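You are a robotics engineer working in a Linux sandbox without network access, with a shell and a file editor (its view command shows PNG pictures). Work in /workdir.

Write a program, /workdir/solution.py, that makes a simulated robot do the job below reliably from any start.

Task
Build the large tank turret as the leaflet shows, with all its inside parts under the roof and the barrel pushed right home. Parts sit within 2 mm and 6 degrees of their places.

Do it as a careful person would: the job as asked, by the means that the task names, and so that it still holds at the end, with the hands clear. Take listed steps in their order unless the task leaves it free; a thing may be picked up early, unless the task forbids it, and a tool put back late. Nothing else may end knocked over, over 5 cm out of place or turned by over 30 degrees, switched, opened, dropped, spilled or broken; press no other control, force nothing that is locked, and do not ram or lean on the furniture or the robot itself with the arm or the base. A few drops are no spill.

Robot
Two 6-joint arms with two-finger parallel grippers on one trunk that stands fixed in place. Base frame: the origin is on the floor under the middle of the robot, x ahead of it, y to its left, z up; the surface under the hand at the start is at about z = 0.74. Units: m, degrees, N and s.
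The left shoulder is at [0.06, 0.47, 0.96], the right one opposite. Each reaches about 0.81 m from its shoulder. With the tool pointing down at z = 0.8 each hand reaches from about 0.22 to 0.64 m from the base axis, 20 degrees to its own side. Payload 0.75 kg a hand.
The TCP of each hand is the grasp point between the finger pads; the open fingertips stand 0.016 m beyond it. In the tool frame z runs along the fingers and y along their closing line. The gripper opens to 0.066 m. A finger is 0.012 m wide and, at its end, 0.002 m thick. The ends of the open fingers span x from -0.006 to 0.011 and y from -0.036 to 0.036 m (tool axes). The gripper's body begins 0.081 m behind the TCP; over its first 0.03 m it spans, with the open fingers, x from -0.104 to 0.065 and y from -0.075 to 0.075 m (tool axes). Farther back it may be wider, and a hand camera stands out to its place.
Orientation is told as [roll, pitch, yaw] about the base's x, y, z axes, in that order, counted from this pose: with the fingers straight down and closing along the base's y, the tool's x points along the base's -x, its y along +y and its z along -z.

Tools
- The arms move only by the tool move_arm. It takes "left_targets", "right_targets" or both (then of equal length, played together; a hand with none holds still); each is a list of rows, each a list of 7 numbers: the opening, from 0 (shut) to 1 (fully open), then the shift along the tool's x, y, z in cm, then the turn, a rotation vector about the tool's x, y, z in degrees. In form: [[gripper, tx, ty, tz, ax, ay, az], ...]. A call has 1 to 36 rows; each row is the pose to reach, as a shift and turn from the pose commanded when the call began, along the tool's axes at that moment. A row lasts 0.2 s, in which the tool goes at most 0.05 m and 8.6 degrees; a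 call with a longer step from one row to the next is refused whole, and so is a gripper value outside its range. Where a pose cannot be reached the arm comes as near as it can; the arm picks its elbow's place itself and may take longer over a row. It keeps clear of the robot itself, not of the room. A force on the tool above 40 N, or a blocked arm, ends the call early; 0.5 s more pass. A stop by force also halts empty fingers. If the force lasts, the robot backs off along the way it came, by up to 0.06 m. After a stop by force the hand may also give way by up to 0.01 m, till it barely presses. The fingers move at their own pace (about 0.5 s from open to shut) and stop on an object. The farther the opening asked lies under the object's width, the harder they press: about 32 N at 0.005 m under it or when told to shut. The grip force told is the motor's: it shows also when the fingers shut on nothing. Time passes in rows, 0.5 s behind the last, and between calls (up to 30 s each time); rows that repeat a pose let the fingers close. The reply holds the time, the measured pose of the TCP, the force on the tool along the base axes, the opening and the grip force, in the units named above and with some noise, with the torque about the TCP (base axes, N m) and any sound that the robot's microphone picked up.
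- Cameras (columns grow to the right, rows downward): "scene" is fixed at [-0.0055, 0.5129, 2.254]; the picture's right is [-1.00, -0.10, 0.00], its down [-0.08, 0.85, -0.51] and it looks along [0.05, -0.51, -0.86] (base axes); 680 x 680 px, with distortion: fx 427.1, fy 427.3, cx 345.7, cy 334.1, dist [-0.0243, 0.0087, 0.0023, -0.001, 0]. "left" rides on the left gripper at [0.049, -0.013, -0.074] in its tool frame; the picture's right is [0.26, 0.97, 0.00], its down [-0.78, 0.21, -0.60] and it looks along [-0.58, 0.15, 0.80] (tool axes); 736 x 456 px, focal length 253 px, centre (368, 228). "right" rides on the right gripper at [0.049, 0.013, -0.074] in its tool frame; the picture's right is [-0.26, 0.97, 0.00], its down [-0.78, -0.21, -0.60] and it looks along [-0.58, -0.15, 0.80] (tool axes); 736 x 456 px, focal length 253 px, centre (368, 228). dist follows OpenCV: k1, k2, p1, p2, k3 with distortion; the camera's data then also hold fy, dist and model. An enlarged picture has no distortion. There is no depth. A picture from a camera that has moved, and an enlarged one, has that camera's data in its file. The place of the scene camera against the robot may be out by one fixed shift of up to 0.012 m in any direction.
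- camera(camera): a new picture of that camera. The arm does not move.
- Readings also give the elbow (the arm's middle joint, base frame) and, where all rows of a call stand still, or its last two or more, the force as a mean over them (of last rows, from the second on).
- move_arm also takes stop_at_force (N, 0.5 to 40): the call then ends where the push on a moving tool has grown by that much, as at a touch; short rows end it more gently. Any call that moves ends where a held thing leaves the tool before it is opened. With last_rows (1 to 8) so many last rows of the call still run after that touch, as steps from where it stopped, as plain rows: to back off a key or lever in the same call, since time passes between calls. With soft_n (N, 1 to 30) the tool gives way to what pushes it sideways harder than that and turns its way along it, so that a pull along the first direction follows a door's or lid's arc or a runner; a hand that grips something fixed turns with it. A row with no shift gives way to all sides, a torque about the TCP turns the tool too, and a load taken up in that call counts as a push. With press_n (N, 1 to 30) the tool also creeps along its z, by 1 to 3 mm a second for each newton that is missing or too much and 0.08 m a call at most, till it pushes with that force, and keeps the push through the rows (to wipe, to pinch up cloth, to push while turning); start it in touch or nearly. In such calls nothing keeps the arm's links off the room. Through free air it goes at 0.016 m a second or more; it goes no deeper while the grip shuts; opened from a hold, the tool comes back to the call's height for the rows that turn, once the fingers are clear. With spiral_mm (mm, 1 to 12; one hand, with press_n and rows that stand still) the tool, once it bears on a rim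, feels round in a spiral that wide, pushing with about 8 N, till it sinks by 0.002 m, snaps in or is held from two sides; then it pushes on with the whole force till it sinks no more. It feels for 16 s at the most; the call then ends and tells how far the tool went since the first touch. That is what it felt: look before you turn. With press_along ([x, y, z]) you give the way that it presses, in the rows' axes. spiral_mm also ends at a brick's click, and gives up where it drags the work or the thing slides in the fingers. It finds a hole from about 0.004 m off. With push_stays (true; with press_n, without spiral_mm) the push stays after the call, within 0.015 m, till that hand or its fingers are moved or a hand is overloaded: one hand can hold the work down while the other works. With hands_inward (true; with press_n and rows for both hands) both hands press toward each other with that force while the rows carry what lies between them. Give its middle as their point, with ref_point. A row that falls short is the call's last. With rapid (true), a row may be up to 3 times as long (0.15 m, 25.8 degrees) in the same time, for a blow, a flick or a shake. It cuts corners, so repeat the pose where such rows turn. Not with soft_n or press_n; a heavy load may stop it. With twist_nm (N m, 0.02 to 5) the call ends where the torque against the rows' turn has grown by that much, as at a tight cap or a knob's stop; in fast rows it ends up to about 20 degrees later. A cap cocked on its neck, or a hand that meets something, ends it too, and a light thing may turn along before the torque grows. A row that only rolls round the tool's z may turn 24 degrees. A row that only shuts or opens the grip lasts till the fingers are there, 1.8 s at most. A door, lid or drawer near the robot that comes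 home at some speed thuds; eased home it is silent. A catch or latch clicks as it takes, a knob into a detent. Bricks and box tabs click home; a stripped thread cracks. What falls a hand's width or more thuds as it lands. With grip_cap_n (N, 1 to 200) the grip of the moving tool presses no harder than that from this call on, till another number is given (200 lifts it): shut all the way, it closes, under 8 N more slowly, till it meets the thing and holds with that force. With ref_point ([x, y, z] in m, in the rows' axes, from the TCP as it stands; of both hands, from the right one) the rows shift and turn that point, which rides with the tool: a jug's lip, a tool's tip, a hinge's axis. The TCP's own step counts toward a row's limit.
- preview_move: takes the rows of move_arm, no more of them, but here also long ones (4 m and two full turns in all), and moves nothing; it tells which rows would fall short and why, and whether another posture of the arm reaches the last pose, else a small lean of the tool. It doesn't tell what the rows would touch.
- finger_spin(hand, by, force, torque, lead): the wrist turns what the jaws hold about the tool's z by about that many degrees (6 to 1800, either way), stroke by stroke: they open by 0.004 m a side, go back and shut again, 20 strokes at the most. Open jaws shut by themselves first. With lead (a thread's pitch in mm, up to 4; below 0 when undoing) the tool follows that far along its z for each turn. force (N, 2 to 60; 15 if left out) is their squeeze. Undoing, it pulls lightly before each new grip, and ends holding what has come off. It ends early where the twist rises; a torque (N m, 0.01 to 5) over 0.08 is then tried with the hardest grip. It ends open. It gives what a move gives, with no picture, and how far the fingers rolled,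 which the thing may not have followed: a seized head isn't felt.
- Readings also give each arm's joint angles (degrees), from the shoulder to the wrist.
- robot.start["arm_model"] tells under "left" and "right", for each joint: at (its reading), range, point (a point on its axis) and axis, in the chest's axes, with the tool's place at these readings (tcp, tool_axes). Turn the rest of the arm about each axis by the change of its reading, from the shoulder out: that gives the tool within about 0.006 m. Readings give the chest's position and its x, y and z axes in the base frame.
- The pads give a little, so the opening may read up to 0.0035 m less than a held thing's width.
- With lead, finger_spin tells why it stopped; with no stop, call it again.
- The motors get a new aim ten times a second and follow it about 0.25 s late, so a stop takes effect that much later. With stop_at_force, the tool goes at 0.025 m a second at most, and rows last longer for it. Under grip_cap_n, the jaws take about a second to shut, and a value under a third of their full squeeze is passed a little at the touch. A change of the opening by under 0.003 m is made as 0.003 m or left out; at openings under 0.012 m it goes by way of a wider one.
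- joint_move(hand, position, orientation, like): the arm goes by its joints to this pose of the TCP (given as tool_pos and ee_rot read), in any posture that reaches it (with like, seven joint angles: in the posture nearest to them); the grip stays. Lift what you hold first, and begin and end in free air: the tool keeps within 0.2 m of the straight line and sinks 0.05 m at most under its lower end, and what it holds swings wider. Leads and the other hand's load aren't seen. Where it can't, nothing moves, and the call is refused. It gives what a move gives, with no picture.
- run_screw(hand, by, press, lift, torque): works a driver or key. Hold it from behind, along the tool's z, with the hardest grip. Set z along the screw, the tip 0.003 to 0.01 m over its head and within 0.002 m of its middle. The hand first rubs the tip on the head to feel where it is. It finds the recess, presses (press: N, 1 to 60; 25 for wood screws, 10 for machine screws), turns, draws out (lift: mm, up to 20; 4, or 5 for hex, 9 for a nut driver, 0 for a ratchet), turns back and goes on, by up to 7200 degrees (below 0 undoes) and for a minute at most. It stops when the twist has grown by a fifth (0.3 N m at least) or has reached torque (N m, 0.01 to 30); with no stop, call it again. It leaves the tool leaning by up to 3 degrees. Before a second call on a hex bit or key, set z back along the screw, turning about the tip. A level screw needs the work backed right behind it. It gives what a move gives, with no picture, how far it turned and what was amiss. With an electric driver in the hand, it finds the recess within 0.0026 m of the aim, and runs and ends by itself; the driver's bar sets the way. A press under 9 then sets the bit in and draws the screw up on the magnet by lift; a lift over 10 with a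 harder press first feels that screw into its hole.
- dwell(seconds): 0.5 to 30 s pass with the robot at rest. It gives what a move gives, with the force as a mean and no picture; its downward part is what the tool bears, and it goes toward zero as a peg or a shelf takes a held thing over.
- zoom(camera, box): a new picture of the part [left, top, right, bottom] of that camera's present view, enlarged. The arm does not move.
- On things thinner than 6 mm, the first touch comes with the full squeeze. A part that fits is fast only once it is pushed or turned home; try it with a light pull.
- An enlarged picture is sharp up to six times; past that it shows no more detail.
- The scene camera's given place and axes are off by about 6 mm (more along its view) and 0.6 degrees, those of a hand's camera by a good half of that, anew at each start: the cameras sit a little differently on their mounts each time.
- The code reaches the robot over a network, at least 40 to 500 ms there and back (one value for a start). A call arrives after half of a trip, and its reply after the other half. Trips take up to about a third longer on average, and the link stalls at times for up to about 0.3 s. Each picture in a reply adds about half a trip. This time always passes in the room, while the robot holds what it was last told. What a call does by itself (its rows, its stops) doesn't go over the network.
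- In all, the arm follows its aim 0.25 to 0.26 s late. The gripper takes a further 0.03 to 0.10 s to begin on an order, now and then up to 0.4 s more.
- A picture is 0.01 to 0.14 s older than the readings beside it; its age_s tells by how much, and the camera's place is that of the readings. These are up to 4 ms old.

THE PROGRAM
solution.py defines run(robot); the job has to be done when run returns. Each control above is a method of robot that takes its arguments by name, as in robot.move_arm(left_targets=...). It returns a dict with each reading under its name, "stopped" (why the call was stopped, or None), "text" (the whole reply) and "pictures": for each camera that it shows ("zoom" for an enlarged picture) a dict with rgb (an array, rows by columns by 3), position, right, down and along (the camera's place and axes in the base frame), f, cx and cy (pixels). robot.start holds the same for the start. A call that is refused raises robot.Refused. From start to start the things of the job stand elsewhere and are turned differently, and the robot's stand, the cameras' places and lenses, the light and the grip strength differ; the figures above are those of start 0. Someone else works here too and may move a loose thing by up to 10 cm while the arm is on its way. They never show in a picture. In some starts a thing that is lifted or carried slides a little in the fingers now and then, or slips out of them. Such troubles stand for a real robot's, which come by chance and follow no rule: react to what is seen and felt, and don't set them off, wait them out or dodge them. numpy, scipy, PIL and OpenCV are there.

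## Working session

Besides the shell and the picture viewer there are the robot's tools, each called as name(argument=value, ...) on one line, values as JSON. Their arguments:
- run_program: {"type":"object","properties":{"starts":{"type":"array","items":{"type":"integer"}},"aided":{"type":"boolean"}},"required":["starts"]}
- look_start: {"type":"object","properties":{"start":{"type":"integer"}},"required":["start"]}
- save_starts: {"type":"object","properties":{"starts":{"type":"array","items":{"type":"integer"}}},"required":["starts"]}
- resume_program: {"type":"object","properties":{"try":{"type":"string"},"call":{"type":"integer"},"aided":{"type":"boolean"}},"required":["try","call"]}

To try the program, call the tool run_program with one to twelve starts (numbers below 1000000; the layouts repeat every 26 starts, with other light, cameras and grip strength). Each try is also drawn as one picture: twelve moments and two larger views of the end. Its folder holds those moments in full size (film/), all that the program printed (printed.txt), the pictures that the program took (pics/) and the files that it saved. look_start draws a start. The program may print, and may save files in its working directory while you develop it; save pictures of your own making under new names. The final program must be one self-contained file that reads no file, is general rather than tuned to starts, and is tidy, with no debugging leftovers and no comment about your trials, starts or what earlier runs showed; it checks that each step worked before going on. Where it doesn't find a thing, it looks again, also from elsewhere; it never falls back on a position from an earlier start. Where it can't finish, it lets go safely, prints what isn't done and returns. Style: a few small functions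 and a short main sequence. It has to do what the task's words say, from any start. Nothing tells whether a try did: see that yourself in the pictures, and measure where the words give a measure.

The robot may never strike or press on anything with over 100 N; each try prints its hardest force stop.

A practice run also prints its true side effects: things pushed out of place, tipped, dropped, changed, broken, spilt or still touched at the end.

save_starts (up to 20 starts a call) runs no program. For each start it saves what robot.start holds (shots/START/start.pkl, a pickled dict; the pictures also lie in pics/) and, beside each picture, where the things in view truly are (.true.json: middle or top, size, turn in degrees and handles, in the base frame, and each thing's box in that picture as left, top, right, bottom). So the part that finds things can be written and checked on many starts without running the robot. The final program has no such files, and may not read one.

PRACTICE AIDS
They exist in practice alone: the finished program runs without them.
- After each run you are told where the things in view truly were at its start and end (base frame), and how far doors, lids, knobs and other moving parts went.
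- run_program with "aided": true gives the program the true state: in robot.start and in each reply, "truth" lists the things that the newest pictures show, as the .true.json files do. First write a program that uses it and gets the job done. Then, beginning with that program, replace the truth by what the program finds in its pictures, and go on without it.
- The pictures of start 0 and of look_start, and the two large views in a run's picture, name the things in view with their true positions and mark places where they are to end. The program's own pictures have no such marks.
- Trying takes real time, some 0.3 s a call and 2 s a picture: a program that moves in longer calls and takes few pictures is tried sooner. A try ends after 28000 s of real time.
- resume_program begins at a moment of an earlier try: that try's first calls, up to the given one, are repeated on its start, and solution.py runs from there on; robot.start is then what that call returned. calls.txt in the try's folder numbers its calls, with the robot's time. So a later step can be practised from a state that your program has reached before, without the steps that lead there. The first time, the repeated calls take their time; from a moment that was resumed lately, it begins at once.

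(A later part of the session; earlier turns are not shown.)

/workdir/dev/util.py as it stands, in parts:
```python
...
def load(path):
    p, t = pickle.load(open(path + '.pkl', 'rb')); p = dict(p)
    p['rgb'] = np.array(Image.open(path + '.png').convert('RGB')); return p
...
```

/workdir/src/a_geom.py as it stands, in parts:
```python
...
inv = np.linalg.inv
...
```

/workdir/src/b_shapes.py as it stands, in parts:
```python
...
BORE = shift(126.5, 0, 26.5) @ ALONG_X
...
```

run_program(starts=[13,22,21,5,2,6,19,11], aided=true)

```text
start 13: the program ran to its end; ended at 1268 s after 536 calls; force stops 0; side effects: none; picture: runs/031_start13/film.png
truly, at the start (base frame, m): model breech middle [0.293, 0.345, 0.766], turned 118.0 degrees; model radio middle [0.408, 0.318, 0.761], turned 87.0 degrees; stowage rack middle [0.369, -0.05, 0.763], turned 29.0 degrees; round turret seat middle [0.327, 0.156, 0.761], turned -25.0 degrees; round turret seat middle [0.294, 0.041, 0.761], turned -113.0 degrees; turret roof middle [0.465, 0.211, 0.76], turned -4.0 degrees; turret cupola middle [0.4, -0.427, 0.759], turned 91.0 degrees; wide cupola hatch middle [0.456, -0.274, 0.758], turned 169.0 degrees; small roof hatch middle [0.523, -0.194, 0.757], turned 159.0 degrees; turret mantlet middle [0.279, -0.187, 0.759], turned 16.0 degrees; model barrel middle [0.323, -0.213, 0.764], turned -90.0 degrees; large turret shell middle [0.49, -0.001, 0.773], turned -90.0 degrees; turret project board middle [0.435, -0.05, 0.752], turned -90.0 degrees; turret leaflet middle [0.698, -0.03, 0.873], turned -90.0 degrees
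truly, at the end (base frame, m): turret roof middle [0.345, 0.222, 0.804], turned -82.0 degrees; turret cupola middle [0.371, 0.227, 0.81], turned -82.0 degrees; wide cupola hatch middle [0.371, 0.227, 0.825], turned 93.0 degrees; small roof hatch middle [0.318, 0.212, 0.808], turned -82.0 degrees; turret mantlet middle [0.36, 0.113, 0.775], turned -82.0 degrees; model barrel middle [0.376, 0.004, 0.768], turned -82.0 degrees; large turret shell middle [0.345, 0.217, 0.773], turned -82.0 degrees; turret project board middle [0.435, -0.05, 0.752], turned -90.0 degrees
[] 109

start 22: the program ran to its end; ended at 580 s after 224 calls; force stops 0; side effects: none; picture: runs/031_start22/film.png
truly, at the start (base frame, m): model breech middle [0.686, 0.232, 0.751], turned 69.0 degrees; model radio middle [0.336, 0.296, 0.761], turned -9.0 degrees; stowage rack middle [0.448, 0.146, 0.763], turned -131.0 degrees; round turret seat middle [0.448, -0.109, 0.761], turned -89.0 degrees; round turret seat middle [0.325, 0.12, 0.753], turned -165.0 degrees; turret roof middle [0.478, 0.329, 0.76], turned 52.0 degrees; turret cupola middle [0.519, -0.362, 0.759], turned 48.0 degrees; wide cupola hatch middle [0.491, -0.272, 0.758], turned -167.0 degrees; small roof hatch middle [0.581, -0.166, 0.757], turned 13.0 degrees; turret mantlet middle [0.499, -0.174, 0.763], turned 37.0 degrees; model barrel middle [0.396, -0.161, 0.754], turned -92.0 degrees; turret project board middle [0.485, -0.05, 0.752], turned -90.0 degrees; large turret shell middle [0.54, -0.001, 0.773], turned -90.0 degrees
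truly, at the end (base frame, m): model breech middle [0.686, 0.232, 0.751], turned 69.0 degrees; model radio middle [0.336, 0.296, 0.761], turned -10.0 degrees; round turret seat middle [0.498, 0.238, 0.761], turned -150.0 degrees; turret roof middle [0.478, 0.329, 0.76], turned 52.0 degrees; turret cupola middle [0.519, -0.362, 0.759], turned 48.0 degrees; wide cupola hatch middle [0.491, -0.272, 0.758], turned -167.0 degrees; small roof hatch middle [0.581, -0.166, 0.757], turned 13.0 degrees; turret mantlet middle [0.499, -0.174, 0.763], turned 37.0 degrees; model barrel middle [0.396, -0.16, 0.754], turned -92.0 degrees; large turret shell middle [0.383, 0.141, 0.789], turned -109.0 degrees
gave up on the rack
['rack', 'radio', 'seat', 'seat', 'breech', 'mantlet', 'roof', 'small hatch', 'cupola', 'wide hatch', 'barrel'] 121

start 21: the program ran to its end; ended at 1085 s after 506 calls; force stops 0; side effects: none; picture: runs/031_start21/film.png
truly, at the start (base frame, m): model breech middle [0.313, 0.28, 0.766], turned 45.0 degrees; model radio middle [0.349, 0.339, 0.761], turned 5.0 degrees; stowage rack middle [0.366, -0.008, 0.763], turned -95.0 degrees; round turret seat middle [0.398, 0.379, 0.761], turned -126.0 degrees; round turret seat middle [0.291, -0.076, 0.761], turned -84.0 degrees; turret roof middle [0.526, 0.346, 0.76], turned -72.0 degrees; turret cupola middle [0.475, -0.232, 0.759], turned -98.0 degrees; wide cupola hatch middle [0.448, -0.373, 0.758], turned -178.0 degrees; small roof hatch middle [0.276, -0.233, 0.754], turned 143.0 degrees; turret mantlet middle [0.473, -0.114, 0.763], turned 3.0 degrees; model barrel middle [0.323, -0.163, 0.764], turned -90.0 degrees; large turret shell middle [0.49, 0.049, 0.773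], turned -90.0 degrees; turret project board middle [0.435, 0.0, 0.752], turned -90.0 degrees
truly, at the end (base frame, m): turret roof middle [0.405, 0.224, 0.804], turned -109.0 degrees; turret cupola middle [0.431, 0.217, 0.81], turned 174.0 degrees; wide cupola hatch middle [0.43, 0.217, 0.825], turned -104.0 degrees; small roof hatch middle [0.377, 0.227, 0.808], turned -109.0 degrees; turret mantlet middle [0.37, 0.119, 0.775], turned -109.0 degrees; model barrel middle [0.334, 0.016, 0.769], turned -109.0 degrees; large turret shell middle [0.403, 0.219, 0.773], turned -109.0 degrees; duster middle [0.531, -0.662, 0.756], its own corners [[0.473, -0.726, 0.741], [0.433, -0.654, 0.743], [0.617, -0.644, 0.741], [0.597, -0.731, 0.741]], 27% lying open
[] 99

start 5: the program ran to its end; ended at 2454 s after 1064 calls; force stops 0; side effects: none; picture: runs/031_start5/film.png
truly, at the start (base frame, m): model breech middle [0.352, 0.376, 0.766], turned -109.0 degrees; model radio middle [0.445, 0.271, 0.761], turned 24.0 degrees; stowage rack middle [0.304, 0.187, 0.753], turned 8.0 degrees; round turret seat middle [0.427, 0.499, 0.756], turned 106.0 degrees; round turret seat middle [0.387, 0.098, 0.761], turned 105.0 degrees; turret roof middle [0.554, 0.422, 0.76], turned -118.0 degrees; turret cupola middle [0.51, -0.317, 0.759], turned 172.0 degrees; wide cupola hatch middle [0.527, -0.213, 0.758], turned -158.0 degrees; small roof hatch middle [0.325, -0.229, 0.754], turned 31.0 degrees; turret mantlet middle [0.556, -0.052, 0.763], turned 121.0 degrees; model barrel middle [0.403, -0.143, 0.754], turned -171.0 degrees; large turret shell middle [0.54, 0.099, 0.773], turned -90.0 degrees; turret project board middle [0.485, 0.05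, 0.752], turned -90.0 degrees
truly, at the end (base frame, m): turret roof middle [0.445, 0.257, 0.804], turned -110.0 degrees; turret cupola middle [0.471, 0.249, 0.81], turned 129.0 degrees; wide cupola hatch middle [0.47, 0.249, 0.825], turned 174.0 degrees; small roof hatch middle [0.417, 0.261, 0.808], turned -110.0 degrees; turret mantlet middle [0.412, 0.139, 0.766], turned -102.0 degrees; model barrel middle [0.389, 0.03, 0.764], turned -102.0 degrees; large turret shell middle [0.444, 0.252, 0.773], turned -110.0 degrees
cupola: the cupola is no longer where it was
barrel: the barrel is not in its place
barrel: the barrel is not in its place
barrel: the right arm was stopped: stopped in row 5 (right hand): the held thing left the tool; the commanded pose is now the measured one
barrel: the barrel is not in its place
barrel: the turret is no longer where it was
barrel: the turret is no longer where it was
gave up on the barrel
['barrel'] 146

start 2: the program ran to its end; ended at 1288 s after 531 calls; force stops 0; side effects: none; picture: runs/031_start2/film.png
truly, at the start (base frame, m): model breech middle [0.314, 0.316, 0.762], turned 142.0 degrees; model radio middle [0.436, 0.376, 0.761], turned -91.0 degrees; stowage rack middle [0.499, 0.256, 0.763], turned 156.0 degrees; round turret seat middle [0.386, 0.044, 0.761], turned -127.0 degrees; round turret seat middle [0.504, -0.14, 0.761], turned 89.0 degrees; turret roof middle [0.562, 0.389, 0.76], turned 17.0 degrees; turret cupola middle [0.53, -0.233, 0.759], turned 73.0 degrees; wide cupola hatch middle [0.46, -0.294, 0.758], turned 165.0 degrees; small roof hatch middle [0.382, -0.357, 0.755], turned 101.0 degrees; turret mantlet middle [0.556, -0.142, 0.763], turned -130.0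 degrees; model barrel middle [0.339, -0.164, 0.754], turned 107.0 degrees; turret project board middle [0.485, 0.05, 0.752], turned -90.0 degrees; large turret shell middle [0.54, 0.099, 0.773], turned -90.0 degrees
truly, at the end (base frame, m): turret roof middle [0.391, 0.208, 0.804], turned -108.0 degrees; turret cupola middle [0.416, 0.202, 0.81], turned 9.0 degrees; wide cupola hatch middle [0.416, 0.202, 0.825], turned -98.0 degrees; small roof hatch middle [0.363, 0.211, 0.808], turned -105.0 degrees; turret mantlet middle [0.357, 0.104, 0.775], turned -108.0 degrees; model barrel middle [0.323, 0.0, 0.769], turned -108.0 degrees; large turret shell middle [0.389, 0.204, 0.773], turned -108.0 degrees; duster middle [0.581, -0.612, 0.756], its own corners [[0.523, -0.676, 0.741], [0.483, -0.604, 0.743], [0.667, -0.594, 0.741], [0.647, -0.681, 0.741]], 27% lying open
[] 98

start 6: the program ran to its end; ended at 1431 s after 609 calls; force stops 0; side effects: none; picture: runs/031_start6/film.png
truly, at the start (base frame, m): model breech middle [0.463, 0.39, 0.766], turned -153.0 degrees; model radio middle [0.436, 0.443, 0.761], turned 178.0 degrees; stowage rack middle [0.67, 0.255, 0.763], turned -68.0 degrees; round turret seat middle [0.369, 0.036, 0.75], turned -74.0 degrees; turret roof middle [0.624, 0.406, 0.76], turned 67.0 degrees; turret cupola middle [0.562, -0.205, 0.759], turned 86.0 degrees; wide cupola hatch middle [0.546, -0.343, 0.758], turned -151.0 degrees; small roof hatch middle [0.448, -0.32, 0.757], turned 149.0 degrees; turret mantlet middle [0.495, -0.041, 0.763], turned -25.0 degrees; model barrel middle [0.423, -0.113, 0.764], turned -90.0 degrees; turret project board middle [0.535, 0.05, 0.752], turned -90.0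 degrees; large turret shell middle [0.59, 0.099, 0.773], turned -90.0 degrees
truly, at the end (base frame, m): turret roof middle [0.452, 0.213, 0.804], turned -121.0 degrees; turret cupola middle [0.476, 0.201, 0.81], turned -1.0 degrees; wide cupola hatch middle [0.476, 0.202, 0.825], turned 151.0 degrees; small roof hatch middle [0.425, 0.222, 0.808], turned -120.0 degrees; turret mantlet middle [0.395, 0.118, 0.775], turned -121.0 degrees; model barrel middle [0.339, 0.025, 0.769], turned -121.0 degrees; large turret shell middle [0.449, 0.209, 0.773], turned -121.0 degrees
shell: the left arm was stopped: stopped in row 5 (left hand): the held thing left the tool; the commanded pose is now the measured one
[] 115

start 19: the program ran to its end; ended at 1345 s after 638 calls; force stops 0; side effects: none; picture: runs/031_start19/film.png
truly, at the start (base frame, m): model breech middle [0.525, 0.316, 0.766], turned -164.0 degrees; model radio middle [0.399, 0.359, 0.761], turned 140.0 degrees; stowage rack middle [0.37, 0.222, 0.759], turned 4.0 degrees; round turret seat middle [0.466, 0.27, 0.761], turned -5.0 degrees; round turret seat middle [0.44, 0.091, 0.761], turned -65.0 degrees; turret roof middle [0.662, 0.452, 0.758], turned -25.0 degrees; turret cupola middle [0.526, -0.31, 0.756], turned 98.0 degrees; wide cupola hatch middle [0.474, -0.23, 0.758], turned -44.0 degrees; small roof hatch middle [0.547, -0.118, 0.757], turned -56.0 degrees; turret mantlet middle [0.587, -0.036, 0.763], turned -28.0 degrees; model barrel middle [0.347, -0.021, 0.746], turned -103.0 degrees; large turret shell middle [0.59, 0.149, 0.773], turned -90.0 degrees; turret project board middle [0.535, 0.1, 0.752], turned -90.0 degrees
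truly, at the end (base frame, m): turret roof middle [0.455, 0.233, 0.804], turned -121.0 degrees; turret cupola middle [0.479, 0.221, 0.81], turned 58.0 degrees; wide cupola hatch middle [0.479, 0.221, 0.825], turned -90.0 degrees; small roof hatch middle [0.428, 0.242, 0.808], turned -121.0 degrees; turret mantlet middle [0.399, 0.138, 0.775], turned -121.0 degrees; model barrel middle [0.343, 0.044, 0.769], turned -121.0 degrees; large turret shell middle [0.452, 0.228, 0.773], turned -121.0 degrees
roof: the fingers did not close on the roof
cupola: the cupola is no longer where it was
[] 123

start 11: the program ran to its end; ended at 450 s after 177 calls; force stops 0; side effects: none; picture: runs/031_start11/film.png
truly, at the start (base frame, m): model breech middle [0.383, 0.25, 0.766], turned 140.0 degrees; model radio middle [0.461, 0.227, 0.761], turned -40.0 degrees; stowage rack middle [0.453, 0.149, 0.763], turned 8.0 degrees; round turret seat middle [0.429, 0.541, 0.761], turned -110.0 degrees; turret roof middle [0.572, 0.49, 0.76], turned 62.0 degrees; turret cupola middle [0.475, -0.264, 0.755], turned -70.0 degrees; wide cupola hatch middle [0.585, -0.184, 0.758], turned 68.0 degrees; small roof hatch middle [0.373, -0.256, 0.75], turned -106.0 degrees; turret mantlet middle [0.362, 0.009, 0.755], turned 171.0 degrees; model barrel middle [0.423, -0.013, 0.764], turned -90.0 degrees; turret project board middle [0.535, 0.15, 0.752], turned -90.0 degrees; large turret shell middle [0.59, 0.199, 0.773], turned -90.0 degrees
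truly, at the end (base frame, m): model breech middle [0.383, 0.25, 0.766], turned 140.0 degrees; model radio middle [0.461, 0.227, 0.761], turned -40.0 degrees; stowage rack middle [0.453, 0.149, 0.763], turned 8.0 degrees; round turret seat middle [0.429, 0.541, 0.761], turned -110.0 degrees; turret roof middle [0.572, 0.49, 0.76], turned 62.0 degrees; turret cupola middle [0.475, -0.264, 0.755], turned -70.0 degrees; wide cupola hatch middle [0.585, -0.184, 0.758], turned 68.0 degrees; small roof hatch middle [0.373, -0.256, 0.75], turned -106.0 degrees; turret mantlet middle [0.362, 0.009, 0.755], turned 171.0 degrees; model barrel middle [0.423, -0.013, 0.764], turned -90.0 degrees; turret project board middle [0.535, 0.15, 0.752], turned -90.0 degrees; large turret shell middle [0.59, 0.199, 0.773], turned -90.0 degrees; duster middle [0.631, -0.512, 0.756], its own corners [[0.573, -0.576, 0.741], [0.533, -0.504, 0.743], [0.717, -0.494, 0.741], [0.697, -0.581, 0.741]], 27% lying open
gave up on the shell
['rack', 'radio', 'seat', 'seat', 'breech', 'mantlet', 'roof', 'small hatch', 'cupola', 'wide hatch', 'barrel'] 100
```

```bash
cd /workdir/dev && python3 events.py ../runs/031_start{13,21,2,6,19,5,22,11} | cut -c1-900
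```

```text
031_start13: site17 P(seat) P(roof) P(shell)
  rack@133: P sight#33[0.5mm 0deg s0.27] sight#34[0.2mm 0deg s0.25]w I-0.6  check#35[1.1mm 1deg s0.26]
  radio@162: Pw I-0.1 
  seat@188: Pw I-1.5 
  seat@217: P sight#46[0.1mm 0deg s0.25] I-0.9 
  breech@240: P I0.6 
  mantlet@268: P P I-0.2 
  roof@319: P I-0.0 
  small hatch@342: P P I-0.7 
  cupola@385: P P I0.0 
  wide hatch@433: P P I0.2 
  barrel@481: P 21/-1 16/-1 11/-1 8/-1 4/-1 1/-1 1/-1 0/0 0/1 0/3 -0/4 -0/5 -1/6 watch#85[17mm s0.40]
031_start21: site0 P(shell) sight#27[6.5mm 3deg s0.46]
  rack@87: P sight#30[0.3mm 0deg s0.23] I0.3  check#31[0.4mm 3deg s0.25]
  radio@116: Pw I-0.5 
  seat@141: P I0.4 
  seat@173: P I-0.8 
  breech@198: P I0.9  check#47[0.6mm 4deg s0.38]
  mantlet@222: P P I0.3 
  roof@277: P I0.0  check#58[1.6mm 1deg s0.51]
  small hatch@304: P P pick#61[4.3mm 0deg s0.69] I0.2 
  cupola@351: P pick#65[0.6mm 6deg s0.68] Pw I0.7 
  wide hatch@399: P P I0.4 
  barrel@452: P 23/1 19/1 15/1 11/1 8/1 2/1 2/2 2/6 1/9 1/12 watch#81[3mm s0.39]
031_start2: site0 P(shell) sight#27[7.3mm 4deg s0.51]
  rack@89: P sight#30[0.2mm 0deg s0.23] I-0.5 
  radio@114: Pw I-0.1 
  seat@139: P I-1.5 
  seat@163: P P sight#44[0.1mm 0deg s0.25] I-0.6 
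  breech@215: P I-0.3 
  mantlet@238: P P I0.7 
  roof@291: Pww I0.7 
  small hatch@323: P sight#63[2.4mm 6deg s0.60] Pw I0.6 
  cupola@378: P P I0.1 
  wide hatch@428: P Pww I0.9 
  barrel@483: P watch#82[4mm s0.36] 20/0 16/0 12/0 10/0 6/0 2/0 2/2 2/6 2/10
031_start6: site1 P(shell) !!#26 the left arm was stopped: stopped in row 5 (left hand): the held thing left!! site1 P(shell) sight#43[4.6mm 1deg s0.30]
  rack@150: P P sight#47[0.1mm 0deg s0.27] watch#47[3mm s0.45] sight#48[0.1mm 0deg s0.19]w I-0.1  check#49[0.3mm 2deg s0.25]
  radio@199: Pw I0.6 
  seat@229: P I-0.4 
  seat@255: Pwwww I1.6 
  breech@293: Pw I0.8 
  mantlet@322: P P I0.5 
  roof@377: Pw I0.7 
  small hatch@408: P P sight#81[0.4mm 0deg s0.26] I1.0 
  cupola@458: P P I0.1  check#89[0.5mm 0deg s0.23]
  wide hatch@507: P P I-0.3 
  barrel@555: P watch#98[7mm s0.33] 21/-0 18/-0 13/-0 9/-0 6/-0 4/1 4/4 4/9 3/12
031_start19: site12 P(rack) pick#26[5.6mm 176deg s0.36] P(rack) pick#27[5.5mm 176deg s0.57] P(rack) P(seat) P(breech) P(shell) sight#35[7.7mm 3deg s0.45]
  rack@154: P sight#37[0.2mm 0deg s0.26] sight#38[0.2mm 0deg s0.21]w I-0.4  check#39[0.8mm 4deg s0.22]
  radio@187: Pw I0.5 
  seat@222: Pw I-0.1 
  seat@247: P sight#50[0.2mm 0deg s0.27] I0.3 
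  breech@271: Pw I0.9 
  mantlet@302: P P I0.5 
  roof@361: P !!#63 the fingers did not close on the roof!! P I0.0 
  small hatch@409: P Pw I0.0 
  cupola@453: P pick#75[15.6mm 91deg s0.05] !!#75 the cupola is no longer where it was!! P P I0.3  check#96[0.7mm 1deg s0.25]
  wide hatch@544: P Pw I0.0 
  barrel@591: P watch#105[3mm s0.35] 21/0 17/0 13/0 9/0 4/0 1/0 -0/1 -0/5 -0/9 -1/13 watch#107[4mm s0.35]
031_start5: site6 P(radio) P(seat) P(shell) sight#31[6.8mm 3deg s0.45]
  rack@126: P pick#32[2.0mm 6deg s0.41] P P sight#38[0.2mm 0deg s0.21] I-0.7  check#39[0.6mm 2deg s0.25]
  radio@195: Pw I0.6 
  seat@221: P P I-0.5 
  seat@271: Pw I-0.1 
  breech@302: P I0.0 
  mantlet@328: P sight#59[1.2mm 8deg s0.59] P pick#60[5.4mm 1deg s0.85]w I-0.7 
  roof@390: P I0.4  check#69[1.5mm 1deg s0.47]
  small hatch@422: P Pw I0.5 
  cupola@472: P pick#76[26.4mm 156deg s0.07] !!#76 the cupola is no longer where it was!! P P I0.6 
  wide hatch@566: P P I0.8 
  barrel@614: P watch#106[4mm s0.33] 22/-0 17/-0 15/-0 8/-0 5/-0 3/1 3/4 3/8 3/10 check#108[2.4mm 0deg s0.82] check#109[4.5mm 0deg s0.67] !!#109 the barrel is not in its place!! P watch#112[5mm s0.34] sight#113[4.3mm 0deg s0.85] 21/0 20/0 19/4 17/6 16/8 15/11 watch#114[31mm s0.34] watch#115[4mm s0.32] watch#116[13mm s0.32] 21/-0 18/-0 13/-0 10/-0 6/-0 2/-0 -2/-0 -6/-0 -7/2 -7/6 -7/9 watch#117[14mm s0.34] check#118[5.4mm 0deg s0.79] !!#118 the barrel is not in its place!! P watch#121[3mm s0.37] 21/-0 19/0 18/2 16/5 14/7 !!#122 the right arm was stopped: stopped in row 5 (right hand): the held thing le!! P pick#138[10.8mm 0deg s0.83] P watch#140[6mm s0.31] watch#141[6mm s0.33] sight#142[4.2mm 0deg s0.70] 23/1 23/3 23/8 23/10 watch#143[4mm s0.35] watch#144[6mm s0.30] 23/-0 23/3 19/3 14/3 9/3 5/3 2/2 0/3 -0/6 -0/9 -1/11 watch#146[3mm s0.34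] check#146[3.1mm 0deg s0.75] check#147[6.3mm 0deg s0
031_start22: search#21(breech>breech 0.26) search#24(rack>rack 0.17) search#25(rack>rack 0.12) search#26(rack>rack 0.10) search#27(rack>rack 0.12) search#28(radio>rack 0.14) site6 P(seat) P(shell) pick#32[5.0mm 2deg s0.30] sight#33[2.8mm 9deg s0.28]
  rack@123: search#48(rack>rack 0.08) search#49(rack>rack 0.08) search#50(rack>rack 0.16) search#51(rack>rack 0.07) search#66(rack>rack 0.10) search#67(rack>rack 0.08) search#68(rack>rack 0.12) search#69(rack>rack 0.07)
031_start11: search#15(shell>shell 0.18) search#16(shell>shell 0.15) search#17(shell>shell 0.10) search#18(shell>shell 0.10) search#43(shell>shell 0.16) search#44(shell>shell 0.14) search#45(shell>shell 0.09) search#46(shell>shell 0.09) search#61(shell>shell 0.17) search#62(shell>shell 0.12) search#63(shell>shell 0.09) search#64(shell>shell 0.09)
```

```bash
cd /workdir/dev && python3 - <<'E'
from env import *
for n in (13,21,2,6,19,5):
    L=pickle.load(open(f'../runs/031_start{n}/log.pkl','rb'))
    for w,k in L['log']:
        if w=='watch': t=k['T']
        if w=='check' and k['part']=='barrel': print(n,(inv(t)@k['T'])[:3,3]-BORE[:3,3],(inv(t)@k['T'])[:3,2],round(k['score'],2))
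E
PX=490 python3 view.py ../runs/031_start5 45 106 107 108 109 110 111
```

```text
13 [-0.08  0.33 -0.87] [ 1.   -0.01  0.  ] 0.92
21 [ 0.2  -0.02 -0.57] [ 1.   -0.01  0.01] 0.93
2 [ 0.12  0.14 -0.53] [ 1.   -0.01  0.  ] 0.81
6 [0.06 0.55 0.11] [ 1.   -0.01 -0.  ] 0.52
19 [ 0.11  0.   -0.65] [ 1.   -0.01  0.01] 0.59
5 [ 0.14 -1.2   3.14] [ 1.   -0.01 -0.04] 0.82
5 [ 2.03 -1.57  0.97] [ 1.   -0.   -0.05] 0.67
5 [0.07 0.01 3.15] [ 1.    0.   -0.03] 0.93
5 [ 3.01 -1.87  6.57] [ 1.   -0.01 -0.03] 0.79
5 [  0.52   1.85 -12.24] [0.99 0.01 0.13] 0.75
5 [  3.88   6.33 -25.98] [ 0.97 -0.03  0.23] 0.44
```

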